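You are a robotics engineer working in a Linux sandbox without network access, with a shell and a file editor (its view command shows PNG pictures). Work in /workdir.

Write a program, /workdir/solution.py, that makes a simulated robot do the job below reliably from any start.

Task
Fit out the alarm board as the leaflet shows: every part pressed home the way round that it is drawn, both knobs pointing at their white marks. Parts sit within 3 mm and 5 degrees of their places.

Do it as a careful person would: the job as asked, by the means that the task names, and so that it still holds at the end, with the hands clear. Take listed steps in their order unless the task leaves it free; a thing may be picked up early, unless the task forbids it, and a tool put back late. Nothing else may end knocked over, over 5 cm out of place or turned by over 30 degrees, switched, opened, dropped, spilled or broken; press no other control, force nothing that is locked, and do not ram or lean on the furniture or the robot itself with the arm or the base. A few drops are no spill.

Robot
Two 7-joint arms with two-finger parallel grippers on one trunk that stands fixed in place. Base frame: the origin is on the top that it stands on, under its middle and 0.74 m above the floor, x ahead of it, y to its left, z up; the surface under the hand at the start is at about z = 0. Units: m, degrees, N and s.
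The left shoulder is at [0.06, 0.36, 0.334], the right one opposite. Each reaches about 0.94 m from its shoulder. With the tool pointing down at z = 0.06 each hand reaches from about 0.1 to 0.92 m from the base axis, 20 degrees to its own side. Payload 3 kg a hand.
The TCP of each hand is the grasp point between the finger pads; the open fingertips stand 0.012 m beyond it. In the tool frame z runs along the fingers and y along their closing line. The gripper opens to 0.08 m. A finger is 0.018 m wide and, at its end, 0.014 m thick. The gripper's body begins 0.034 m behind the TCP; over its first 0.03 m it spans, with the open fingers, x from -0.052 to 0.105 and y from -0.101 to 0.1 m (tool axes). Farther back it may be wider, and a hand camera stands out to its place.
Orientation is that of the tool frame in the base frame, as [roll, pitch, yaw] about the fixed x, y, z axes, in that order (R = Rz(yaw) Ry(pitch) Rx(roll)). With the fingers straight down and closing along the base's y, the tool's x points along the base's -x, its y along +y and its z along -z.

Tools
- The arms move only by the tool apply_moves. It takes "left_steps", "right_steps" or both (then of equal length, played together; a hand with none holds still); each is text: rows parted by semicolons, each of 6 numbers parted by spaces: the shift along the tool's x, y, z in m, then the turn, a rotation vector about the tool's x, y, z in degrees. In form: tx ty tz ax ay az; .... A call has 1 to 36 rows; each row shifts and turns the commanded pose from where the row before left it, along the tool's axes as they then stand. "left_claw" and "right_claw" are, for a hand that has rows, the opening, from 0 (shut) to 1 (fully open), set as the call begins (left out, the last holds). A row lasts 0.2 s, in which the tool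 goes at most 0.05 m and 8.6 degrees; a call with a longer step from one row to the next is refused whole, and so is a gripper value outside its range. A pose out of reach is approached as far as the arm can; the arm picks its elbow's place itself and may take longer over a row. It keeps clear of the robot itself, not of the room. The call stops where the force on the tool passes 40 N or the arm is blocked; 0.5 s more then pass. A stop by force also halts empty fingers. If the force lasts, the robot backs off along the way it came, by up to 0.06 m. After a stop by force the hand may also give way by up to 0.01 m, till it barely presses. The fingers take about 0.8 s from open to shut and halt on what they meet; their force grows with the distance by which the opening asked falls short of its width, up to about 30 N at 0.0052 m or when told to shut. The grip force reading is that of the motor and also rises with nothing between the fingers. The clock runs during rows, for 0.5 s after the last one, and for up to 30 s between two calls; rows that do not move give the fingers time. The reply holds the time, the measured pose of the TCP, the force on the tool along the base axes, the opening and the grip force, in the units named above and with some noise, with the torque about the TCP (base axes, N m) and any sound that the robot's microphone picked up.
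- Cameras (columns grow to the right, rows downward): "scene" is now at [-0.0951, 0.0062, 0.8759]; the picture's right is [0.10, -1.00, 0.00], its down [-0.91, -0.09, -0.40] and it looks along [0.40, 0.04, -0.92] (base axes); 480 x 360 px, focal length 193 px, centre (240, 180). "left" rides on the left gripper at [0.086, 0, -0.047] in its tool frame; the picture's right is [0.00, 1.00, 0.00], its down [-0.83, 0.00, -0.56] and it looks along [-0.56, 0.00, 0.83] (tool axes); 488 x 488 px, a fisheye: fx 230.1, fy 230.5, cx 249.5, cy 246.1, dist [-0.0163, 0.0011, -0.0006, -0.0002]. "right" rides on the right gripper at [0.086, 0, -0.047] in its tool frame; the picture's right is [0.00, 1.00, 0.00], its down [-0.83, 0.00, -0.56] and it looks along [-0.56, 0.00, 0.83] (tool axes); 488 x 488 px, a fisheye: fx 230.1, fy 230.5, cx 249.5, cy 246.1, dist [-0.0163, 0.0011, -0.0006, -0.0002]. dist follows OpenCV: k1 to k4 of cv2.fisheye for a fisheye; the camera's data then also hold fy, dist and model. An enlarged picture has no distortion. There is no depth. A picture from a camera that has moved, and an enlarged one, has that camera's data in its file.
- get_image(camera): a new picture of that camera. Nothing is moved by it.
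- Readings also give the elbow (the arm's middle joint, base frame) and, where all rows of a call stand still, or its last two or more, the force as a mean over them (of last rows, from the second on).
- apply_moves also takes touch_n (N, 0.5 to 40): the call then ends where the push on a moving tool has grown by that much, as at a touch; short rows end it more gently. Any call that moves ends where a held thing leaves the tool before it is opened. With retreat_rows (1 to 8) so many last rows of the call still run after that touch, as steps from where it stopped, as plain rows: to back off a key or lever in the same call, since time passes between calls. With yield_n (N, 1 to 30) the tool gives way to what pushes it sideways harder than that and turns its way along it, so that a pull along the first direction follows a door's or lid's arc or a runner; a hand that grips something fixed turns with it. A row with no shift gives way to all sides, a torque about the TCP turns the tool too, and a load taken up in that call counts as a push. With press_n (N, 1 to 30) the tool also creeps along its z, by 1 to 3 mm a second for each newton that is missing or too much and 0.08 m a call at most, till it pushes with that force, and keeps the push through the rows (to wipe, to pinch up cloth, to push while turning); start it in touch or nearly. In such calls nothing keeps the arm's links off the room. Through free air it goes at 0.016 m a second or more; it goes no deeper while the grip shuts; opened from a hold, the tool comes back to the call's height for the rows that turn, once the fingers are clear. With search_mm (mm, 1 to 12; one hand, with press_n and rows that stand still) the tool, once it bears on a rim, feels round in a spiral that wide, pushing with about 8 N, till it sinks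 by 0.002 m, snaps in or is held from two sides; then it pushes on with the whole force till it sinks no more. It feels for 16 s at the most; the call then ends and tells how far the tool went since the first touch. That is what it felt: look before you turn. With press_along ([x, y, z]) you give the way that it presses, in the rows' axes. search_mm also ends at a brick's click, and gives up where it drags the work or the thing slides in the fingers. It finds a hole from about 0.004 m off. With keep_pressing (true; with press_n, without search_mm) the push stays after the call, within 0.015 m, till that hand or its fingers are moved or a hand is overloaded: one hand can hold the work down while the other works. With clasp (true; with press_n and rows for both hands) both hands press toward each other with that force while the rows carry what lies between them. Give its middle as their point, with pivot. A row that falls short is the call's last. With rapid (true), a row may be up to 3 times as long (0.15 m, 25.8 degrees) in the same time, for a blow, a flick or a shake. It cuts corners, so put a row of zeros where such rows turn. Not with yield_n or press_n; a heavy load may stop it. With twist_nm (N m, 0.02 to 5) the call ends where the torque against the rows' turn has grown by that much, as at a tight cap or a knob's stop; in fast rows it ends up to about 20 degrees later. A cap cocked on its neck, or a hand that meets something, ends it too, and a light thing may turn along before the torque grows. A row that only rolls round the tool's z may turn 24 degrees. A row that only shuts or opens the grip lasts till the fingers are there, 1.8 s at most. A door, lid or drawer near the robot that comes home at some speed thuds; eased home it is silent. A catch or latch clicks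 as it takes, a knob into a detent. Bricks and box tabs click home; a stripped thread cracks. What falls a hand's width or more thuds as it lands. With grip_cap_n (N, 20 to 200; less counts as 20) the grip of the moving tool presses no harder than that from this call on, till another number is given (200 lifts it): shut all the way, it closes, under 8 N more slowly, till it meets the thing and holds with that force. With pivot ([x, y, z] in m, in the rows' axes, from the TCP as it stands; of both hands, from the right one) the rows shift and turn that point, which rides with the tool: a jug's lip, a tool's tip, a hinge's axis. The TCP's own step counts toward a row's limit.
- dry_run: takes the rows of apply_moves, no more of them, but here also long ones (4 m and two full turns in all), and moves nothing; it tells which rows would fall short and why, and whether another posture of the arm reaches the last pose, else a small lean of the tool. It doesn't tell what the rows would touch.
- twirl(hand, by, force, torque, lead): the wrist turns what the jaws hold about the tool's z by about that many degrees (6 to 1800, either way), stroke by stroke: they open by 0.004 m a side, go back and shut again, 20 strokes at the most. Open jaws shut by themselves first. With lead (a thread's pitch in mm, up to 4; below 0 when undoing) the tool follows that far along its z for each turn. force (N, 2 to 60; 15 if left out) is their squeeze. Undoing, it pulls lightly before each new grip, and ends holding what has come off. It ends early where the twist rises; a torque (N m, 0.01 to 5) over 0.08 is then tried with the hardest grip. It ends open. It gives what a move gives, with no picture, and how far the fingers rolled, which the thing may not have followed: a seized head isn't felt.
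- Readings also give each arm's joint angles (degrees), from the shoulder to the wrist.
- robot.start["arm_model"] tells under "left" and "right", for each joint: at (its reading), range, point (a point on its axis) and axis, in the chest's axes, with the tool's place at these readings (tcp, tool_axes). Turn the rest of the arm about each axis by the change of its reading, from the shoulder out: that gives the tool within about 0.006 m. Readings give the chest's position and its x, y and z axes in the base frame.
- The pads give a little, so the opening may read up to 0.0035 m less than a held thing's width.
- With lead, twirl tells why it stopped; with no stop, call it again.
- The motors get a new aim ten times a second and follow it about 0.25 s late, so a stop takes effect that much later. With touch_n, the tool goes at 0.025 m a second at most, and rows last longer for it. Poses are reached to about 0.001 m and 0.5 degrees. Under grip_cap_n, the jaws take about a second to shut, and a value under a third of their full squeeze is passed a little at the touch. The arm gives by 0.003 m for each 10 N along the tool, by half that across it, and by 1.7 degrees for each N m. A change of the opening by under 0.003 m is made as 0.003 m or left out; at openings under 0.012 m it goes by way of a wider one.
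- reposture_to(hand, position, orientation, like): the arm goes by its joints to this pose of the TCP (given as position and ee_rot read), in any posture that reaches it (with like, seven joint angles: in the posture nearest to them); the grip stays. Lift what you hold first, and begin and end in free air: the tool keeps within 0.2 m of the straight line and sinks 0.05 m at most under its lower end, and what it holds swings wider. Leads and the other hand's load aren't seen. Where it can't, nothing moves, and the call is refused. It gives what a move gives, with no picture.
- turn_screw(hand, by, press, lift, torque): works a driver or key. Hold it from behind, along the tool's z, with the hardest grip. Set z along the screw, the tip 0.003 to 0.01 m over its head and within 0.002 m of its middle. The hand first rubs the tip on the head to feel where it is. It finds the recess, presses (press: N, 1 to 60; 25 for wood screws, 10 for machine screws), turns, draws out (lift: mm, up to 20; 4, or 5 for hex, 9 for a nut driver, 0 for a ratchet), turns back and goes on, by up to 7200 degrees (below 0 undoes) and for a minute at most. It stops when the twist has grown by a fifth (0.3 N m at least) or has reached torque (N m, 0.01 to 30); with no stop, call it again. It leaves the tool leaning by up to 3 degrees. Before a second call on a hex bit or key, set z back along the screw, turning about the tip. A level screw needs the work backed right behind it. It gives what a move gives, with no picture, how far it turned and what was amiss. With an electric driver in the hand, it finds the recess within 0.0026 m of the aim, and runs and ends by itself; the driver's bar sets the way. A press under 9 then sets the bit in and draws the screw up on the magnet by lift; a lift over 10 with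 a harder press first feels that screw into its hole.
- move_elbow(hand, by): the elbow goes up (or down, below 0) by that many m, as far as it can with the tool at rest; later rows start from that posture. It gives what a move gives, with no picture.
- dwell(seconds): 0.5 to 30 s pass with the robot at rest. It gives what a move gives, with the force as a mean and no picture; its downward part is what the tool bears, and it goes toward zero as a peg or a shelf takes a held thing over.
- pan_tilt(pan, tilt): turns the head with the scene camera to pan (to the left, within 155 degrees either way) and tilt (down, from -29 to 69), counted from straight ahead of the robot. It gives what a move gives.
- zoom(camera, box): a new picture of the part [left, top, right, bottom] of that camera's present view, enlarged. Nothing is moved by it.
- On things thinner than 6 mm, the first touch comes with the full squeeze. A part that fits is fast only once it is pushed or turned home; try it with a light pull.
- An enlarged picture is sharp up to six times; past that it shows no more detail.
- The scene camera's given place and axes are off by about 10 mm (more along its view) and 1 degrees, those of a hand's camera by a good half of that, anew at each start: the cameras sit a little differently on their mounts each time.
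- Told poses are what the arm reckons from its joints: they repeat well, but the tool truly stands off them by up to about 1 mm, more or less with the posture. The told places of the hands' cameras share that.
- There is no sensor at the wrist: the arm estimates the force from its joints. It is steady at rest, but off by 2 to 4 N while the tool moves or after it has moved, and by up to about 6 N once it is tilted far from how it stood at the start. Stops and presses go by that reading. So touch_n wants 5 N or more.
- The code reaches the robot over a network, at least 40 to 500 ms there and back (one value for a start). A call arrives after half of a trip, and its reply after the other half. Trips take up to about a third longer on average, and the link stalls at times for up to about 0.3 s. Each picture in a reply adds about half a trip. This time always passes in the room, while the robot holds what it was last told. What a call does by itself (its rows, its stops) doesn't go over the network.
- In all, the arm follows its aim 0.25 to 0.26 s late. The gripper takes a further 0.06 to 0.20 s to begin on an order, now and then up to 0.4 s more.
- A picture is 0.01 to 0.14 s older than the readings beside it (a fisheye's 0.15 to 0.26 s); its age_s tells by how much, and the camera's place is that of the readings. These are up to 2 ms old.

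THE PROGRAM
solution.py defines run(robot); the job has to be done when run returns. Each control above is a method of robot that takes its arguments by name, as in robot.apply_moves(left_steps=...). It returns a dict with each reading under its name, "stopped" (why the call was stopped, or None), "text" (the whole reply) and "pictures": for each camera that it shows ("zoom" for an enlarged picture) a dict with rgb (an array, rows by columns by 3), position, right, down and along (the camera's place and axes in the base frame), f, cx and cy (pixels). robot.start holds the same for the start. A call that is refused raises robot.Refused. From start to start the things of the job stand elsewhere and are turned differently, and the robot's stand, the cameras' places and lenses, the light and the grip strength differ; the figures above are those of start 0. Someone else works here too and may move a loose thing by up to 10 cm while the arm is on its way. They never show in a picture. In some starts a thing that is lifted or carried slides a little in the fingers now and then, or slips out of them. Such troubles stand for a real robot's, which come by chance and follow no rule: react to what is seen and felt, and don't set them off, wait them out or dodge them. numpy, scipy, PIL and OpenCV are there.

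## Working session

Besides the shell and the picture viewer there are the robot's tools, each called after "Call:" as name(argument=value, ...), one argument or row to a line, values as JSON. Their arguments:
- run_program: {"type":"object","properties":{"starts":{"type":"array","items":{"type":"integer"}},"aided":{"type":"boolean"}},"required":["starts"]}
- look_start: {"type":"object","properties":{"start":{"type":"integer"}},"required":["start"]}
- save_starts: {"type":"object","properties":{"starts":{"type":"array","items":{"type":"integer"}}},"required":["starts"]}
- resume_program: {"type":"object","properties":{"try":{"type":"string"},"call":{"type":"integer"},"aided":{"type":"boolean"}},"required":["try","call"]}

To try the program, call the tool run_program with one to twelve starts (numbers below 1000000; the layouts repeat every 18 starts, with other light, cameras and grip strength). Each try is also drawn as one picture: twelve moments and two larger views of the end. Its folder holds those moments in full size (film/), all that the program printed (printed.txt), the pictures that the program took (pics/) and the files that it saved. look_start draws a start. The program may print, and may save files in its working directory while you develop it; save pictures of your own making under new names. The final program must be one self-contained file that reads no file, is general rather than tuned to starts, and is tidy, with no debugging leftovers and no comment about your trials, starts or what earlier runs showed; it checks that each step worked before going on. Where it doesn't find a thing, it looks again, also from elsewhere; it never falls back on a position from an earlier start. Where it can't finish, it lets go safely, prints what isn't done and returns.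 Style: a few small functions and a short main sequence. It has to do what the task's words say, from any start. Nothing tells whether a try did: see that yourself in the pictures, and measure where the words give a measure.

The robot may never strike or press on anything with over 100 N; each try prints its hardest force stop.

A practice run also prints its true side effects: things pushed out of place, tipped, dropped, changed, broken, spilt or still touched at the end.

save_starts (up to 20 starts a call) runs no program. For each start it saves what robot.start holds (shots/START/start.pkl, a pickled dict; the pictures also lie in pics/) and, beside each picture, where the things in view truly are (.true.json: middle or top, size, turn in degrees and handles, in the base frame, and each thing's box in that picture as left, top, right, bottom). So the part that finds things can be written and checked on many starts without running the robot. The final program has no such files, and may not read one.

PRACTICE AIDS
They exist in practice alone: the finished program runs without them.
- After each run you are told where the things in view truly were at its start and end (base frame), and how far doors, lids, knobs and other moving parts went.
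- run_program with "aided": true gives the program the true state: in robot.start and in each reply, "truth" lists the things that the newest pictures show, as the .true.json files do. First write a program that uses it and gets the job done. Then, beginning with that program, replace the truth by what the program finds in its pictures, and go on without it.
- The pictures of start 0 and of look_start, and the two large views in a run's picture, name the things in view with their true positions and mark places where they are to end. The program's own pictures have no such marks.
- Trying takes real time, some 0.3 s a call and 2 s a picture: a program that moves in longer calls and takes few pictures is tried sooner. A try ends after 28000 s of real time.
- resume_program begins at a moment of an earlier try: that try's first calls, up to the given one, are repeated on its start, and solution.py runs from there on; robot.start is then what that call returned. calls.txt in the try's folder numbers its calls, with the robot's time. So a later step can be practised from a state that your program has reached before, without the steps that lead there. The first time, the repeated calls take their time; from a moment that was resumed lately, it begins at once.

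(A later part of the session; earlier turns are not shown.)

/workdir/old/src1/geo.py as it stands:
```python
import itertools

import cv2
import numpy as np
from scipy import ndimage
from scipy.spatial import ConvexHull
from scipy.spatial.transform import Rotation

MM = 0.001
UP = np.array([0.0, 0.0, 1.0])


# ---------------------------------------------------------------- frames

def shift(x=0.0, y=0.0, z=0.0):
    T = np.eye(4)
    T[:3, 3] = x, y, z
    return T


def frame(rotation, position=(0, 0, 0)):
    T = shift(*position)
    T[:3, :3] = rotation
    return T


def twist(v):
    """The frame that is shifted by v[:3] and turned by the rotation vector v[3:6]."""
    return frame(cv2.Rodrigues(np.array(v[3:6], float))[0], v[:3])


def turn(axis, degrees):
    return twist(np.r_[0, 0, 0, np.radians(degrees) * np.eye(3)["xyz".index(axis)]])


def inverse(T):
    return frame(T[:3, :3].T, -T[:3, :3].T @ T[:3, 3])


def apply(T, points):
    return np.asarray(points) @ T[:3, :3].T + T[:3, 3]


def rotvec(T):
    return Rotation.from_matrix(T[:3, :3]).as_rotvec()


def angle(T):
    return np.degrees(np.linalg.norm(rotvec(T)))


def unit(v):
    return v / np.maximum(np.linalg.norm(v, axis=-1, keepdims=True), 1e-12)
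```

```bash
cd /workdir && wc -l src/*.py debug.py solution.py && cat src/geo.py src/shape.py src/models.py
```

```text
   151 src/arm.py
    84 src/fit.py
    83 src/geo.py
   216 src/job.py
    68 src/kinem.py
   240 src/look.py
    95 src/models.py
    91 src/plan.py
   100 src/search.py
    98 src/shape.py
    98 src/view.py
   107 src/world.py
    94 debug.py
  1535 solution.py
  3060 total
import contextlib
import functools
import itertools

import cv2
import numpy as np
from scipy import ndimage
from scipy.optimize import least_squares
from scipy.spatial import ConvexHull
from scipy.spatial.transform import Rotation

MM = 0.001
UP = np.array([0.0, 0.0, 1.0])


# ---------------------------------------------------------------- frames

def shift(x=0.0, y=0.0, z=0.0):
    T = np.eye(4)
    T[:3, 3] = x, y, z
    return T


def frame(rotation, position=(0, 0, 0)):
    T = shift(*position)
    T[:3, :3] = rotation
    return T


def twist(v):
    """The frame that is shifted by v[:3] and turned by the rotation vector v[3:6]."""
    return frame(cv2.Rodrigues(np.array(v[3:6], float))[0], v[:3])


def turn(axis, degrees):
    return twist(np.r_[0, 0, 0, np.radians(degrees) * np.eye(3)["xyz".index(axis)]])


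def inverse(T):
    return frame(T[:3, :3].T, -T[:3, :3].T @ T[:3, 3])


def apply(T, points):
    return np.asarray(points) @ T[:3, :3].T + T[:3, 3]


def rotvec(T):
    return Rotation.from_matrix(T[:3, :3]).as_rotvec()


def angle(T):
    return np.degrees(np.linalg.norm(rotvec(T)))


def unit(v):
    return v / np.maximum(np.linalg.norm(v, axis=-1, keepdims=True), 1e-12)


def chain(*choices):
    """Every product of one (frame, cost) pair from each list: the frames, and the sums of their costs."""
    frames, costs = np.eye(4)[None], np.zeros(1)
    for pairs in choices:
        more, extra = map(np.array, zip(*pairs))
        frames, costs = (frames[:, None] @ more).reshape(-1, 4, 4), (costs[:, None] + extra).ravel()
    return frames, costs


def slant(tools):
    """How far tools lean from pointing straight down, in degrees."""
    return np.degrees(np.arccos(np.clip(-tools[..., 2, 2], -1, 1)))


def level(T):
    """The frame put flat on the table."""
    return shift(*T[:2, 3]) @ turn("z", np.degrees(np.arctan2(T[1, 0], T[0, 0])))


def metric(spread):
    """Three lengths in mm and three angles in degrees, as metres and radians."""
    return np.array(spread) * np.repeat([MM, np.pi / 180], 3)


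DOWN = turn("y", 180)
from geo import *
# ---------------------------------------------------------------- shapes

# The hue of each vivid colour and its spread, in degrees, and the span of warmth of each pale tint.
HUES = {"red": (-28, 14), "rust": (-17, 14), "orange": (0, 12), "yellow": (16, 11), "lime": (40, 14),
        "green": (92, 18), "board": (108, 18), "blue": (190, 22)}
TINTS = {"table": (-0.07, 0.06), "grey": (0.06, 0.18), "beige": (0.18, 0.45)}
COLOURS = ["black", "pale", *TINTS, *HUES, "cloth"]


def box(colour, length, width, low, high, x=0.0, y=0.0, bevel=0.0):
    """A box with bevelled edges, in mm."""
    half = np.array([length, width, high - low]) / 2
    corners = [np.array(signs) * (half - bevel * (1 - np.eye(3)[k]))
               for signs in itertools.product((-1, 1), repeat=3) for k in range(3 if bevel else 1)]
    return colour, (np.array(corners) + [x, y, (low + high) / 2]) * MM


def hull(*solids):
    return solids[0][0], np.concatenate([points for _, points in solids])


def lathe(colour, profile, x=0.0, y=0.0, sides=24):
    """A round body from (radius, height) pairs, in mm."""
    around = np.arange(sides) * 2 * np.pi / sides
    return colour, np.array([[x + r * np.cos(a), y + r * np.sin(a), z] for r, z in profile for a in around]) * MM


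def walls(colour, length, width, low, high, x=0.0, y=0.0, thick=2.5, chamfer=0.7):
    """Four walls around an opening that is chamfered at the top, in mm."""
    section = [(0, low), (thick, low), (thick, high - chamfer), (thick - chamfer, high), (0, high)]
    corners = [(1, 1), (-1, 1), (-1, -1), (1, -1)]
    return [(colour, np.array([[x + a * (length / 2 - inset), y + b * (width / 2 - inset), z]
                               for a, b in (corners[k], corners[k - 1]) for inset, z in section]) * MM) for k in range(4)]


class Shape:
    """A rigid thing made of coloured convex solids, the first few of which may have no clear edges."""

    def __init__(self, solids, step=0.8 * MM, rounded=0):
        self.solids, self.patterns = solids, {}
        self.colours = np.array([COLOURS.index(colour) for colour, _ in solids])
        self.corners = np.concatenate([points for _, points in solids])
        self.centre = (self.corners.min(0) + self.corners.max(0)) / 2
        self.radius = np.linalg.norm(self.corners - self.centre, axis=1).max()
        self.planes, self.bounds, edges = [], [], []
        for number, (_, points) in enumerate(solids):
            faces = ConvexHull(points)
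            self.planes.append(np.unique(faces.equations.round(7), axis=0))
            self.bounds.append((points.mean(0), np.linalg.norm(points - points.mean(0), axis=1).max()))
            for i, k in itertools.product(range(faces.nsimplex), range(3)):
                normals = faces.equations[[i, faces.neighbors[i, k]], :3]
                if number >= rounded and i < faces.neighbors[i, k] and normals[0] @ normals[1] < 0.9999:
                    a, b = points[np.delete(faces.simplices[i], k)]
                    count = max(1, int(np.linalg.norm(b - a) / step))
                    edges += [[a + (b - a) * (j + 0.5) / count, (b - a) / count, *normals] for j in range(count)]
        self.edges = np.array(edges)

    def cast(self, origin, rays):
        """How far along each ray the shape is met, and the colour there (-1 for a miss)."""
        depth, colour = np.full(len(rays), np.inf), np.full(len(rays), -1)
        directions = unit(rays)
        for planes, (middle, radius), own in zip(self.planes, self.bounds, self.colours):
            offset = middle - origin
            near = np.flatnonzero(offset @ offset - (directions @ offset) ** 2 < radius ** 2)
            if len(near):
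                slope = planes[:, :3] @ rays[near].T + 1e-12
                reach = -(planes[:, :3] @ origin + planes[:, 3])[:, None] / slope
                enter = np.where(slope < 0, reach, 0).max(0)
                hit = (enter < np.where(slope > 0, reach, np.inf).min(0)) & (enter < depth[near])
                depth[near[hit]], colour[near[hit]] = enter[hit], own
        return depth, colour

    def pattern(self, direction):
        """Points, colours and weights that tell the shape from a direction: for each colour, in it and around it."""
        if direction not in self.patterns:
            toward, step = unit(np.array(direction, float)), max(0.6 * MM, self.radius / 60)
            span = np.arange(-self.radius - 8 * step, self.radius + 8 * step, step)
            sideways = unit(np.cross(toward, [0.37, 0.84, 0.4]))
            rays = (span[:, None, None] * sideways + span[:, None] * np.cross(toward, sideways) - toward).reshape(-1, 3)
            depth, seen = self.cast(self.centre + toward, rays)
            points = self.centre + toward + rays * np.where(seen < 0, 1, depth)[:, None]
            chosen, total = [(points[:6], [0] * 6, [0] * 6)], 1e-6
            for colour in np.unique(seen[seen >= 0]):
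                inside = seen == colour
                away = ndimage.distance_transform_edt(~inside.reshape(len(span), -1)).ravel()
                around = [mask for mask in (~inside & (seen >= 0) & (away < 5.5), (seen < 0) & (away < 9) & (COLOURS[colour] != "pale"))
                          if mask.sum() > 0.1 * inside.sum()]
                if inside.sum() > 5 and around:
                    weight = inside.sum() ** 0.6 * (0.5 if COLOURS[colour] == "pale" else 1)
                    total += weight
                    for sign, mask in ((1, inside), *((-1 / len(around), mask) for mask in around)):
                        count = int(96 * abs(sign))
                        index = np.flatnonzero(mask)[(np.arange(count) * 0.618034 % 1 * mask.sum()).astype(int)]
                        chosen.append((points[index], np.full(count, colour), np.full(count, sign * weight / count)))
            points, colours, weights = map(np.concatenate, zip(*chosen))
            self.patterns[direction] = points.astype(np.float32), colours, weights / total
        return self.patterns[direction]
from shape import *
# ---------------------------------------------------------------- the things of the job, in mm

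def plug(length, width):
    return hull(box("black", length - 1.6, width - 1.6, 0, 0), box("black", length, width, 0.8, 7))


def plate(colour, length, width, low=7.0, high=8.6):
    return hull(box(colour, length - 1.6, width, low, high), box(colour, length, width - 1.6, low, high))


def key_top(colour):
    return [hull(box(colour, 16, 16, 0, 11), box(colour, 14, 14, 12, 12))]


PLUGS = {"memory chip": (33, 11), "controller": (38, 13), "relay": (16, 11), "siren": (12, 12), "display": (44, 14),
         "smoke sensor": (24, 12), "motion sensor": (20, 9), "terminal block": (9, 16)}
BODIES = {
    "memory chip": [box("black", 37, 14, 7, 12, bevel=0.3), lathe("pale", [(2.7, 12), (2.7, 12.05)], -14, sides=12)],
    "controller": [plate("blue", 44.8, 18.8), *(box("black", 38, 2, 8.6, 16.2, 2, y) for y in (-8.3, 8.3)),
                   box("pale", 9.2, 9, 8.6, 13.15, -17.8, bevel=0.5), box("pale", 3.4, 5.9, 8.6, 10.7, 11, bevel=0.3),
                   lathe("black", [(5.35, 8.6), (5.35, 9.3)], sides=4)],
    "relay": [box("blue", 22, 17, 7, 24, bevel=0.4)],
    "siren": [lathe("black", [(11.5, 7), (11.5, 22), (10.5, 23)])],
    "display": [plate("board", 80, 36), box("black", 70.8, 24.9, 8.6, 16.6, bevel=0.3), box("lime", 64, 15.1, 16.6, 16.7),
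                box("pale", 40, 2.5, 8.6, 9.4, -18, 15.55)],
    "smoke sensor": [plate("blue", 33, 22), lathe("rust", [(10, 8.6), (10, 13.6)], -5),
                     lathe("pale", [(9.45, 13.6), (9.45, 17.5), (7.4, 23.6)], -5), box("blue", 7, 7, 8.6, 13.6, 11.4, 3, 0.3)],
    "motion sensor": [plate("board", 33, 25), box("beige", 23, 23, 8.6, 13.6, -4, bevel=0.3),
                      lathe("beige", [(10.5, 13.6), (10.5, 18.6), (9.7, 22), (7.4, 25), (4, 27), (0.2, 27.7)], -4, sides=20),
                      *(box("orange", 6, 6, 8.6, 13.6, 12, y, 0.3) for y in (-5, 5))],
    "terminal block": [box("green", 16, 22, 7, 24, bevel=0.5), *(box("black", 0.1, 4.4, 12.1, 17.6, 8, y) for y in (-7, 0, 7)),
                       *(lathe("pale", [(2.5, 24), (2.5, 24.1)], 0, y, 10) for y in (-7, 0, 7))],
    "knob": [lathe("black", [(10, 0), (10, 14.8), (9.1, 16)]), box("pale", 2.1, 8.6, 16, 16.1, 0, 4.6),
             box("pale", 2, 0.4, 3, 14, 0, 10)],
    "red key": key_top("red"), "yellow key": key_top("yellow"), "green key": key_top("green")}
SHAPES = {name: Shape(solids + ([plug(*PLUGS[name])] if name in PLUGS else [])) for name, solids in BODIES.items()}

# The places on the board in the leaflet's order: the part, and x, y, z of its foot. All parts face as the board does.
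PLACES = [("memory chip", -12, -2, 15), ("controller", -68, -2, 15), ("relay", 33, -2, 15), ("siren", 74, -2, 15),
          ("display", -52, 44, 15), ("smoke sensor", 74, 46, 15), ("motion sensor", 24, 46, 15),
          ("terminal block", 86, -46, 15), ("knob", -78, -46, 21.5), ("knob", -40, -46, 21.5),
          ("red key", -6, -46, 19.5), ("yellow key", 24, -46, 19.5), ("green key", 54, -46, 19.5)]


def mount(name, x, y, low):
    """What a board or tray has for taking a part."""
    if name in PLUGS:
        return walls("black", PLUGS[name][0] + 5.4, PLUGS[name][1] + 5.4, low, low + 8, x, y)
    if name == "knob":
        return [box("pale", 12.4, 12.4, low, 21.5, x, y, 0.3), lathe("pale", [(3, 21.5), (3, 30.3)], x, y, 12),
                box("pale", 2, 6, low, low + 0.1, x, y + 14.5)]
    return [box(name.split()[0], 20.3, 20.3, low, low + 0.1, x, y), box("black", 13.1, 13.1, low, 19, x, y, 0.3),
            box("pale", 5.8, 5.8, 19, 24.3, x, y, 0.2)]


def tray(colour, holders):
    return Shape([box(colour, 220, 280, 0, 5), *walls(colour, 220, 280, 5, 11.6, thick=3.8, chamfer=0),
                  *(solid for name, x, y in holders for solid in mount(name, x, y, 5))], 2 * MM)


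def leaning(colour, width, height, x, y, thick=1.0):
    """A patch of the leaflet, which leans back from its lower edge."""
    return colour, apply(turn("x", 63), box(colour, width, height, -thick / 2, thick / 2, x, y)[1])


BOARD = Shape([box("pale", 212, 152, 0, 12.4, bevel=1.2), box("board", 202, 142, 12.4, 14),
               lathe("pale", [(2.5, 14), (2.5, 14.1)], -35, -2, 12),
               *(solid for name, x, y, _ in PLACES for solid in mount(name, x, y, 14))], 2 * MM, rounded=1)
TRAYS = [tray("beige", [("controller", 52, 0), ("display", 30, 70), ("memory chip", -30, 0), ("relay", -62, 70)]),
         tray("grey", [("smoke sensor", 25, 70), ("motion sensor", -55, 70), ("terminal block", 25, 0), ("siren", -55, 0)])]
LEAFLET = Shape([*(leaning("pale", 420, 12, 0, y) for y in range(6, 300, 12)), leaning("board", 78, 48, -151, 216, 2),
                 leaning("board", 100, 62, -23, 50, 2), leaning("board", 94, 68, 128, 49, 2)], 20 * MM)
TRUNK = Shape([*(lathe("pale", [(85, 0), (85, 400)], 60, y) for y in (-360, 360)), box("black", 120, 70, 0, 120, 5)], 50 * MM)
FINGER = Shape([box("black", 18, 9.5, -5.3, 10.5, 0, 4.25),
                hull(box("pale", 18, 4, 11, 11, 0, 11), box("pale", 19, 6, -6, -6, 0, 12)),
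                hull(box("pale", 19, 6, -6, -6, 0, 12), box("pale", 22, 19, -34, -20, 0, 17.5))])

# How many ways round a part looks and fits the same.
SYMMETRY = {"relay": 2, "siren": 4, "red key": 4, "yellow key": 4, "green key": 4}

# Where parts can be gripped: the closing directions (0 is across y), the width, x and z of the middle of the gripped
# faces, half of their height, and how far the fingers may stand along them from the middle.
ALONG, ACROSS, ROUND = (90, 270), (0, 180), range(0, 360, 15)
KEY_GRIPS = [(ALONG + ACROSS, 16, 0, 6, 5, 0)]
GRIPS = {
    "memory chip": [(ACROSS, 14, 0, 9.5, 2.5, 10), (ALONG, 37, 0, 9.5, 2, 0)],
    "controller": [(ACROSS, 18.8, 0, 11.5, 4.5, 10), (ALONG, 44.8, 0, 7.8, 0.5, 0)],
    "relay": [(ACROSS, 17, 0, 16, 8, 0), (ALONG, 22, 0, 16, 8, 0)],
    "siren": [(ROUND, 23, 0, 15, 7, 0)],
    "display": [(ACROSS, 36, 0, 7.8, 0.8, 24), (ACROSS, 24.9, 0, 13, 3.6, 20), (ALONG, 70.8, 0, 13, 2, 0)],
    "smoke sensor": [(ACROSS, 22, 0, 7.8, 0.8, 6), (ALONG, 33, 0, 7.8, 0.8, 0), (ROUND, 20, -5, 13, 1.5, 0)],
    "motion sensor": [(ACROSS, 25, 0, 7.8, 0.8, 6), (ALONG, 33, 0, 7.8, 0.8, 0), (ROUND, 21, -4, 17.5, 1.5, 0)],
    "terminal block": [(ACROSS, 22, 0, 16, 8, 0), (ALONG, 16, 0, 16, 8, 0)],
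    "knob": [(ROUND, 20, 0, 8, 7, 0)], "red key": KEY_GRIPS, "yellow key": KEY_GRIPS, "green key": KEY_GRIPS}
```

```bash
cd /workdir && cat src/view.py src/fit.py src/search.py src/kinem.py src/world.py
```

```text
from shape import *
# ---------------------------------------------------------------- pictures

TABLE_TINT = np.array([0.86, 0.98, 1.04])


def soft(x):
    return 0.5 + 0.5 * np.tanh(x)


def broad(mask, radius):
    """What of a mask lies in or next to a disc of that radius which fits into it."""
    def depth(area):
        return cv2.distanceTransform(area.astype(np.uint8), cv2.DIST_L2, 5)
    return mask & (depth(depth(mask) < radius) < 1.45 * radius)


def camera_pose(picture):
    axes = Rotation.from_matrix(np.array([picture[name] for name in ("right", "down", "along")]).T)
    return frame(axes.as_matrix(), picture["position"])


class View:
    """A picture without distortion, with the place of its camera and how much each pixel resembles each colour."""

    def __init__(self, picture, distance, tool=np.eye(4), fingers=()):
        self.told = self.pose = camera_pose(picture)
        self.f, self.middle = picture["f"], np.array([picture["cx"], picture["cy"]]) - 0.5
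        self.raw = cv2.GaussianBlur(picture["rgb"].astype(np.float32), (0, 0), 0.8)
        self.size = np.array(self.raw.shape[1::-1])
        self.scale, self.tool, self.fingers = self.f / distance, tool, list(fingers)

    def correct(self, correction):
        """Puts the camera where it truly sits on its mount."""
        self.pose = self.tool @ correction @ inverse(self.tool) @ self.told
        return self

    def colour_at(self, points):
        """The usual colour of those of the points that show."""
        pixels = self.pixels(points)
        colours = self.sample(pixels[None, self.shows(pixels)], self.raw)[0] + 1
        return np.median(colours / colours.mean(1, keepdims=True), 0)

    def balance(self, table_colour):
        """Takes out the colour cast, given how the table looks to this camera, and rates the colours."""
        self.image = self.raw * (TABLE_TINT * table_colour.mean() / table_colour).astype(np.float32)
        light = self.image.max(2)
        red, green, blue = np.moveaxis(self.image, 2, 0) / (light + 10)
        warm, lush = red - blue, 1.155 * (green - (red + blue) / 2)
        vivid, hue = soft((np.hypot(warm / 0.33, lush / 0.2) - 1) / 0.25), np.degrees(np.arctan2(lush, warm))
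        window = np.ones((int(0.045 * self.scale) | 1,) * 2, np.uint8)
        around = cv2.morphologyEx(cv2.GaussianBlur(light, (0, 0), 1.5 * MM * self.scale), cv2.MORPH_CLOSE, window)
        dark, darkest = (soft((limit - light / (around + 1)) / (0.2 * limit)) for limit in (0.58, 0.3))
        warmth = np.log((red / TABLE_TINT[0] + 0.02) / (blue / TABLE_TINT[2] + 0.02))
        pale = (1 - vivid) * (1 - dark)
        tints = [pale * soft((warmth - low) / 0.02) * soft((high - warmth) / 0.02) for low, high in TINTS.values()]
        cloth = broad(cv2.blur(vivid * (np.abs(hue) < 35), (3, 3)) > 0.4, 0.017 * self.scale)
        hues = [vivid * ~cloth * np.exp(-0.5 * (((hue - mean + 180) % 360 - 180) / spread) ** 2) for mean, spread in HUES.values()]
        self.maps = np.array([np.maximum((1 - vivid) * dark, darkest), pale, *tints, *hues, cloth], np.float32)
        self.levels = {}
        return self

    def discount(self, shape, pose, left=0.0, wholly=True):
        """Fades the colours that a known thing accounts for: all that lie on it, or just its own strong ones."""
        for (_, points), colour in zip(shape.solids, shape.colours):
            seen = apply(inverse(self.pose) @ pose, points)
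            if seen[:, 2].min() > 5 * MM and (wholly or COLOURS[colour] not in ("pale", *TINTS)):
                corners = cv2.convexHull(self.project(seen).clip(-1e4, 1e4).round().astype(np.int32))
                mask = cv2.fillConvexPoly(np.zeros(self.size[::-1], np.uint8), corners, 1)
                where = np.nonzero(cv2.polylines(mask, [corners], True, 1, 3))
                rows = (slice(None) if wholly else colour, *where)
                self.maps[rows] = np.minimum(self.maps[rows], left)
        self.levels = {}

    def project(self, points):
        return points[..., :2] / np.maximum(points[..., 2:], MM) * self.f + self.middle

    def pixels(self, points):
        return self.project(apply(inverse(self.pose), points))

    def rays(self, pixels):
        return np.c_[(pixels - self.middle) / self.f, np.ones(len(pixels))]

    def shows(self, pixels, margin=0):
        return ((pixels > margin) & (pixels < self.size - 1 - margin)).all(-1)

    def sample(self, pixels, image):
        return cv2.remap(image, pixels.astype(np.float32), None, cv2.INTER_LINEAR, borderMode=cv2.BORDER_REPLICATE)

    def resembles(self, pixels, colours, blur=0.0):
        """How much pixels resemble colours, in the picture blurred by about that many metres."""
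        level = 2 ** int(np.log2(max(1, blur * self.scale)))
        if level not in self.levels:
            self.levels[level] = self.maps if level == 1 else np.array([cv2.GaussianBlur(cv2.resize(
                layer, None, fx=1 / level, fy=1 / level, interpolation=cv2.INTER_AREA), (0, 0), 0.8) for layer in self.maps])
        maps = self.levels[level]
        column, row = np.moveaxis(((pixels + 0.5) / level).clip(0, np.array(maps.shape[:0:-1]) - 1).astype(int), -1, 0)
        return maps[colours, row, column]
from shape import *
# ---------------------------------------------------------------- fitting shapes to the edges in pictures

def cast(things, view, pixels):
    """Depth and colour at pixels, for (shape, pose) pairs."""
    rays = view.rays(pixels)
    cameras = [inverse(pose) @ view.pose for _, pose in things]
    hits = np.array([shape.cast(T[:3, 3], rays @ T[:3, :3].T) for (shape, _), T in zip(things, cameras)])
    depth, colour = hits[hits[:, 0].argmin(0), :, np.arange(len(rays))].T
    return depth, colour.astype(int)


def outline(shape, pose, view, others):
    """The edge points of a shape that show, with their pixels, normals, colours on each side and weights."""
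    T = inverse(view.pose) @ pose
    points, normals = apply(T, shape.edges[:, 0]), shape.edges[:, 2:] @ T[:3, :3].T
    facing = (np.einsum("nkj,nj->nk", normals, points) < 0).sum(1)
    sharp = (normals[:, 0] * normals[:, 1]).sum(1)
    keep = np.flatnonzero(((facing == 1) | ((facing == 2) & (sharp < 0.8))) & view.shows(view.project(points), 6))
    pixels = view.project(points[keep])
    along = view.project(points[keep] + shape.edges[keep, 1] @ T[:3, :3].T) - pixels
    across = unit(along)[:, ::-1] * [1, -1]
    depth, colour = cast([(shape, pose), *others, *view.fingers], view, np.r_[pixels - 1.5 * across, pixels + 1.5 * across, pixels])
    colour = colour.reshape(3, -1)[:2].T
    crease = colour[:, 0] == colour[:, 1]
    seen = (depth.reshape(3, -1)[2] > points[keep, 2] - 0.25 * MM) & ~(crease & (sharp[keep] > 0.3))
    weight = np.minimum(np.linalg.norm(along, axis=1) / 5, 1) * np.where(crease, 0.4, 1)
    return keep[seen], pixels[seen], across[seen], colour[seen], weight[seen]


def find_edges(view, pixels, across, colours, reach):
    """Along each normal, the offsets of the likeliest edges in the picture and how good they are."""
    steps = np.arange(-reach - 3, reach + 4)
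    spots = pixels[:, None] + steps[None, :, None] * across[:, None]
    profile = sum(view.sample(spots + k * across[:, None, ::-1] * [1, -1], view.image) for k in (-2, 0, 2)) / 3
    slope = np.linalg.norm(profile[:, 4:-2] - profile[:, 2:-4], axis=2)
    contrast = np.linalg.norm(profile[:, 5:-1] - profile[:, 1:-5], axis=2) / (profile[:, 3:-3].max(2) + 25)
    quality = contrast ** 2 / (contrast ** 2 + 0.2 ** 2)
    for side, beside in zip(colours.T[..., None], (spots[:, :-6], spots[:, 6:])):
        quality *= np.where(side < 0, 1, 0.1 + 0.9 * np.maximum(view.resembles(beside, side), 0.3 * view.resembles(beside, 0)))
    before, here, after = slope[:, :-2], slope[:, 1:-1], slope[:, 2:]
    quality = quality[:, 1:-1] * ((here > before) & (here >= after))
    offset = steps[4:-4] + 0.5 * (after - before) / np.maximum(2 * here - before - after, 1e-6)
    best = np.argsort(-quality, axis=1)[:, :4]
    return np.take_along_axis(offset, best, 1).clip(-reach, reach), np.take_along_axis(quality, best, 1)


def nudge(shape, pose, steps):
    """The pose shifted and turned about the shape's middle, in its own axes, by each row of steps."""
    moves = np.tile(np.eye(4), (len(steps), 1, 1))
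    moves[:, :3, :3] = Rotation.from_rotvec(steps[:, 3:]).as_matrix()
    moves[:, :3, 3] = shape.centre + steps[:, :3] - moves[:, :3, :3] @ shape.centre
    return pose @ moves


def fit(shape, pose, views, spread, others=(), blurs=(1.5, 0.8, 0.4, 0.25), axes=np.eye(4)):
    """The pose nearby at which a shape lies on the edges in the pictures, and the share of its outline that is found.

    spread is how far the pose may be off, in mm and degrees along the axes; blurs are the mm that each round forgives.
    """
    stiffness = np.kron(np.eye(2), axes[:3, :3].T @ pose[:3, :3]) / metric(spread)[:, None]
    prior, moved = stiffness.T @ stiffness, np.zeros(6)
    for blur in blurs:
        rows = []
        for view in views:
            index, pixels, across, colours, weight = outline(shape, pose, view, others)
            if len(index):
                T, points, width = inverse(view.pose) @ pose, shape.edges[index, 0], max(blur * MM * view.scale, 1.0)
                slope = np.c_[across * view.f, (across * (view.middle - pixels)).sum(1)] / apply(T, points)[:, 2:] @ T[:3, :3]
                offsets, quality = find_edges(view, pixels, across, colours, int(2.5 * width) + 3)
                rows.append((np.c_[slope, np.cross(points - shape.centre, slope)] / width, offsets / width, quality, weight,
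                             colours[:, 0] != colours[:, 1]))
        if not rows:
            return pose, 0.0
        (slopes, offsets, quality, weight, border), step = map(np.concatenate, zip(*rows)), np.zeros(6)
        for width in np.geomspace(1, 0.65, 8):
            miss = offsets - (slopes @ step)[:, None]
            match = quality * np.exp(-0.5 * (miss / width) ** 2)
            share = match / (match.sum(1, keepdims=True) + 0.08) * weight[:, None] / (3 * width) ** 2
            step = step + np.linalg.solve((slopes.T * share.sum(1)) @ slopes + prior,
                                          slopes.T @ (share * miss).sum(1) - prior @ (moved + step))
        pose, moved = nudge(shape, pose, step[None])[0], moved + step
    near = (quality * np.exp(-0.5 * miss ** 2)).max(1)
    return pose, float(np.average(1.1 * near / (near + 0.1), weights=weight * border + 1e-9))
from fit import *
# ---------------------------------------------------------------- searching pictures for shapes by their colours

def match(shape, poses, views, blur=0.0, sparse=1):
    """How well the colours in the pictures agree with the shape at each pose, from 0 to 1."""
    total, trust = np.zeros(len(poses)), np.full(len(poses), 1e-3)
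    for view in views:
        T = (inverse(view.pose) @ poses).astype(np.float32)
        middles = T[:, :3, :3] @ shape.centre + T[:, :3, 3]
        inside = np.flatnonzero(view.shows(view.project(middles)))
        toward = np.rint(-3 * np.einsum("nij,ni->nj", T[inside, :3, :3], unit(middles[inside]))).astype(int)
        _, first, group = np.unique(toward @ [100, 10, 1], return_index=True, return_inverse=True)
        for k, direction in enumerate(toward[first]):
            points, colours, weights = (row[::sparse] for row in shape.pattern(tuple(direction)))
            rows = inside[group == k]
            pixels = view.project(points @ T[rows, :3, :3].transpose(0, 2, 1) + T[rows, None, :3, 3])
            visible = view.shows(pixels)
            agreement = np.where(visible, view.resembles(pixels, colours, blur), 0.25) @ weights * sparse
            total[rows] += visible.mean(1) ** 6 * agreement
            trust[rows] += visible.mean(1) ** 6
    return total / trust


def evidence(shape, pose, views, others):
    """How much of the pictures a shape explains by its colours, less what speaks against it, in units of its own size."""
    total = 0.0
    for view in views:
        span = np.linspace(-1.2, 1.2, 70) * shape.radius * view.scale
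        pixels = view.pixels(apply(pose, shape.centre)) + np.stack(np.meshgrid(span, span), -1).reshape(-1, 2)
        pixels = pixels[view.shows(pixels)]
        depth, colour = cast([(shape, pose)], view, pixels)
        pixels, depth, colour = (row[colour >= 0] for row in (pixels, depth, colour))
        if len(pixels):
            seen = cast([*others, *view.fingers], view, pixels)[0] > depth - 3 * MM
            total += (view.resembles(pixels, colour) - 0.35)[seen].sum() / 70 ** 2 * 5
    return total / len(views)


def polish(shape, pose, views, spread):
    """The pose nearby, within a spread in mm and degrees, at which the colours agree best, and its score."""
    random, spread = np.random.default_rng(0), metric(spread)
    mean = np.zeros(6)
    for width in np.geomspace(spread, 0.1 * spread, 12):
        steps = mean + width * random.normal(size=(160, 6))
        scores = match(shape, nudge(shape, pose, steps), views, blur=width[0]) - 0.003 * ((steps / spread) ** 2).sum(1)
        mean = steps[np.argsort(-scores)[:8]].mean(0)
    poses = nudge(shape, pose, mean[None])
    return poses[0], match(shape, poses, views)[0]


def likely_spots(shape, spots, views, most):
    """Those spots at which the colours of the shape stand out most from their surroundings."""
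    _, colours, weights = shape.pattern((0, 0, 3))
    mix = np.bincount(colours, np.abs(weights), len(COLOURS)) * (np.array(COLOURS) != "pale")
    response = np.zeros(len(spots))
    for view in views:
        share = np.tensordot(mix, view.maps, 1).astype(np.float32)
        near, far = (cv2.blur(share, (int(k * shape.radius * view.scale),) * 2) for k in (1.1, 3))
        pixels = view.pixels(spots + shape.centre[2] * UP)
        inside = view.shows(pixels)
        column, row = pixels[inside].astype(int).T
        response[inside] = np.maximum(response[inside], (near - far)[row, column])
    best = np.argsort(-response)[:most]
    return spots[best[response[best] > 0.2 * response.max(initial=0.01)]]


def upended(up):
    """The turn that brings a side of a thing to the top."""
    axis = np.cross(up, UP)
    return twist(np.r_[0, 0, 0, np.arccos(np.clip(up[2], -1, 1)) * (unit(axis) if axis.any() else np.eye(3)[0])])


def resting(shape, attitude):
    """The shape in that attitude, standing on the origin with its middle above it."""
    return shift(*-apply(attitude, shape.centre)[:2], -apply(attitude, shape.corners)[:, 2].min()) @ attitude


def search(shape, views, spots, spread, ups=(UP,), yaws=None, most=400, keep=4):
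    """The best (pose, score) pairs for a shape that rests over one of the spots with one of the given sides up."""
    spots = likely_spots(shape, spots, views, most)
    yaws = yaws or range(0, 360, 10 if shape.radius > 0.03 else 20)
    turns = [resting(shape, turn("z", yaw) @ upended(up)) for up in ups for yaw in yaws]
    poses = np.tile(turns, (len(spots), 1, 1))
    poses[:, :3, 3] += np.repeat(spots, len(turns), 0)
    poses = poses[np.argsort(-match(shape, poses, views, spread[0] * MM, sparse=6))[:len(poses) // 12 + 1]]
    scores, found = match(shape, poses, views, 0.7 * spread[0] * MM) + 0.04 * poses[:, 2, 2], []
    middles = poses[:, :3, :3] @ shape.centre + poses[:, :3, 3]
    while len(found) < keep and scores.max(initial=0) > 0.1:
        best = scores.argmax()
        found.append(polish(shape, poses[best], views, spread))
        near = np.linalg.norm(middles - middles[best], axis=1) < shape.radius
        alike = (poses[:, :3, :3] * poses[best, :3, :3]).sum((1, 2)) > 2.2
        scores = np.where(near & alike, 0, scores - 0.06 * near)
    return sorted(found, key=lambda pair: -pair[1])


def grid(middle, reach, step, z=0.0):
    """Spots on a level grid."""
    x, y = (m + np.arange(-r, r + step / 2, step) for m, r in zip(middle, np.broadcast_to(reach, 2)))
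    return np.stack(np.meshgrid(x, y, [z], indexing="ij"), -1).reshape(-1, 3)
from geo import *
# ---------------------------------------------------------------- arm kinematics

def spins(axis, angles):
    cross = np.cross(np.eye(3), axis)
    return np.eye(3) + np.sin(angles)[:, None, None] * cross + (1 - np.cos(angles))[:, None, None] * cross @ cross


def angle_about(axis, a, b):
    """The turn about an axis that takes a toward b."""
    return np.arctan2(np.cross(a, b) @ axis, (a * b).sum(-1) - (a @ axis) * (b @ axis))


def two_turns(first, second, a, b, branch):
    """The turns about two square axes that together take a to b; nan where there are none."""
    between = (b @ first)[..., None] * first + (a @ second)[..., None] * second
    rest = (a * a).sum(-1) - (between * between).sum(-1)
    between = between + (branch * np.sqrt(np.where(rest < 0, np.nan, rest)))[:, None] * np.cross(first, second)
    return angle_about(first, between, b), angle_about(second, a, between)


class Kinematics:
    """Forward and inverse kinematics of one arm, for many postures at once."""

    def __init__(self, start, side):
        model, chest = start["arm_model"][side], np.array(start["chest position"])
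        self.rest, self.limits = np.radians(model["at"]), np.radians(model["range"]).T
        self.points, self.axes = np.array(model["point"]) + chest, unit(np.array(model["axis"]))
        self.tool = frame(np.array(model["tool_axes"]).T, model["tcp"] + chest)

    def forward(self, q):
        """For rows of joint angles: the tool's poses, and the middles of balls that cover the arm from the elbow on."""
        T, points, axes = np.tile(np.eye(4), (len(q), 1, 1)), [], []
        for point, axis, change in zip(self.points, self.axes, (q - self.rest).T):
            points.append(T[:, :3, :3] @ point + T[:, :3, 3])
            axes.append(T[:, :3, :3] @ axis)
            T[:, :3, :3] = T[:, :3, :3] @ spins(axis, change)
            T[:, :3, 3] = points[-1] - T[:, :3, :3] @ point
        T = T @ self.tool
        balls = [points[3] + part * (points[4] - points[3]) + side * 0.06 * axes[3 if part < 0.5 else 5]
                 for part in (0, 0.35, 0.7, 1) for side in (-1, 1)]
        return T, np.stack(balls + [points[6] - back * T[:, :3, 2] for back in (-0.02, 0.07, 0.13)], 1)

    def postures(self, pose):
        """Rows of joint angles that reach a pose, found for each degree of the last joint."""
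        (shoulder, _, _, elbow, wrist, _, hand), axes = self.points, self.axes
        last, wrist_branch, shoulder_branch = (grid.ravel() for grid in np.meshgrid(
            np.arange(*self.limits[:, 6], np.radians(1)) - self.rest[6], (-1, 1), (-1, 1)))
        whole = pose @ inverse(self.tool)
        seen = spins(axes[6], last) @ (apply(inverse(whole), shoulder) - hand) + hand - wrist
        fore, upper = wrist - elbow, shoulder - elbow
        cosine = (fore @ fore + upper @ upper - (seen * seen).sum(1)) / (2 * np.linalg.norm(fore) * np.linalg.norm(upper))
        bent = angle_about(axes[3], fore, upper)
        bend = bent - np.sign(bent) * np.arccos(np.where(np.abs(cosine) < 0.985, cosine, np.nan))
        lower = [bend, *two_turns(axes[4], axes[5], seen, spins(axes[3], -bend) @ upper - fore, wrist_branch), last]
        R = whole[:3, :3]
        for axis, change in zip(axes[:2:-1], lower[::-1]):
            R = R @ spins(axis, -change)
        swing, lean = two_turns(axes[0], axes[1], axes[2], R @ axes[2], shoulder_branch)
        roll = angle_about(axes[2], axes[1], spins(axes[1], -lean) @ spins(axes[0], -swing) @ R @ axes[1])
        q = (np.array([swing, lean, roll, *lower]).T + self.rest - self.limits[0]) % (2 * np.pi) + self.limits[0]
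        return q[((q > self.limits[0] + 0.06) & (q < self.limits[1] - 0.06)).all(1)]

    def strain(self, q):
        """How awkward postures are: near a joint's limit, or with the elbow or the wrist swung out."""
        gap = np.minimum(q - self.limits[0], self.limits[1] - q)
        near = np.maximum(0, 1 - gap / np.radians([20, 20, 20, 12, 20, 20, 25]))
        return (near ** 2 + [0.03, 0, 0.25, 0, 0.08, 0, 0.01] * q ** 2).sum(1)
from models import *
# ---------------------------------------------------------------- what stands where, and the room around it

CORNER, CELLS = np.array([-0.3, -1.1]), np.array([1300, 2200])
GAP = 2.5 * MM


def lattice(x, y, z, step):
    """Points all over a box that is given by its spans in mm."""
    points = np.array(list(itertools.product(*(np.linspace(a, b, int(np.ceil((b - a) / step)) + 1) for a, b in (x, y, z)))))
    return points[((points == points.min(0)) | (points == points.max(0))).any(1)] * MM


FINGER_POINTS = np.r_[lattice((-9, 9), (0, 17.5), (-6, 12), 3), lattice((-11, 11), (3, 23.5), (-14, -6), 5),
                      lattice((-11, 11), (3, 29.5), (-34, -14), 7)]
HAND_POINTS = np.r_[lattice((-20, 20), (-96, 96), (-42, -34), 8), lattice((-26, 26), (-102, 102), (-105, -42), 13),
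                    lattice((-51.5, -26), (-16, 16), (-92, -44.5), 8), lattice((26, 96), (-20, 20), (-64, -51), 8),
                    lattice((80, 105), (-20, 20), (-95, -64), 10)]


def finger_points(width):
    """Points all over the fingers, from where they hold something of that width to where they have let go of it."""
    points = FINGER_POINTS + [0, width / 2, 0]
    return np.r_[points, points * [1, -1, 1]]


class Terrain:
    """The height of everything on the table, on a grid of 1 mm."""

    def __init__(self, ground, things):
        heights = np.zeros_like(ground)
        for points in sorted((apply(pose, points) for shape, pose in things for _, points in shape.solids),
                             key=lambda points: points[:, 2].max()):
            corners = cv2.convexHull(((points[:, :2] - CORNER)[:, ::-1] / MM * 16).astype(np.int32))
            cv2.fillConvexPoly(heights, corners, float(points[:, 2].max()), shift=4)
        self.maps = {0: np.maximum(heights, ground)}
        coarse = cv2.dilate(self.maps[0], np.ones((11, 11), np.uint8))[::10, ::10]
        dome = 0.065 ** 2 - (np.mgrid[-6:7, -6:7] ** 2).sum(0) * 1e-4
        self.under_balls = ndimage.grey_dilation(coarse, footprint=dome > 0, structure=np.sqrt(dome.clip(0)))

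    def height(self, points, margin=0):
        """The highest ground within a margin (mm) around points; with a margin below 0, the lowest."""
        if margin not in self.maps:
            disc = cv2.getStructuringElement(cv2.MORPH_ELLIPSE if abs(margin) < 8 else cv2.MORPH_RECT, (2 * abs(margin) + 1,) * 2)
            self.maps[margin] = (cv2.dilate if margin > 0 else cv2.erode)(self.maps[0], disc)
        return self.maps[margin][self.cells(points, 1)]

    def cells(self, points, size):
        return tuple((((points[..., k] - CORNER[k]) / (size * MM)) + 0.5).astype(int).clip(0, CELLS[k] // size - 1) for k in (0, 1))

    def clearance(self, tools, points, margins):
        """For each margin and each pose of the tool, the least height of points of the hand above the ground."""
        tools, points = np.float32(tools), np.float32(points)
        placed = points @ tools[:, :3, :3].transpose(0, 2, 1) + tools[:, None, :3, 3]
        return np.array([(placed[..., 2] - self.height(placed, margin)).min(-1) for margin in margins])

    def crowding(self, tools, width, costs):
        """Adds to the costs of poses for how tight they are with that width in the hand; infinite where it would touch."""
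        costs = costs + np.where(slant(tools) < 60, 0, np.inf)
        for points, margins, heights in ((finger_points(width), (1, 2, 4), (0.3, 0.9, 1.9)), (HAND_POINTS, (5, 12, 25), (1, 3, 3))):
            free = np.flatnonzero(costs < np.inf)
            for rows in np.array_split(free, len(free) // 1000 + 1):
                tight = self.clearance(tools[rows], points, margins) < np.array(heights)[:, None] * MM
                costs[rows] += np.where(tight[0], np.inf, [1.5, 0.5] @ tight[1:])
        return costs

    def headroom(self, balls):
        """For rows of balls that cover an arm, the least height above the ground."""
        return (balls[..., 2] - self.under_balls[self.cells(balls, 10)]).min(-1)


class Part:
    """A part, its place on the board, and where it lies now, if that is known."""

    def __init__(self, name, x, y, z):
        self.name, self.shape, self.place = name, SHAPES[name], shift(x * MM, y * MM, z * MM)
        self.pose, self.seated = None, False

    @property
    def middle(self):
        return apply(self.pose, self.shape.centre)


class World:
    """What is known of the table and the things on it."""

    def __init__(self):
        self.parts = [Part(*place) for place in PLACES]
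        self.fixtures = {TRUNK: np.eye(4)}
        self.ground = np.zeros(CELLS, np.float32)
        self.bare = np.zeros((0, 3))

    def things(self, without=None):
        """Shapes and poses of all that is known, but for one part or fixture."""
        for part in self.parts:
            if part.seated:
                part.pose = self.fixtures[BOARD] @ part.place
        return ([(shape, pose) for shape, pose in self.fixtures.items() if shape is not without]
                + [(part.shape, part.pose) for part in self.parts if part.pose is not None and part is not without])

    def terrain(self, without=None):
        return Terrain(self.ground, self.things(without))

    def seats(self, part):
        """The poses in which a part is home."""
        ways = SYMMETRY.get(part.name, 1)
        return np.array([self.fixtures[BOARD] @ part.place @ turn("z", 360 * k / ways) for k in range(ways)])
```

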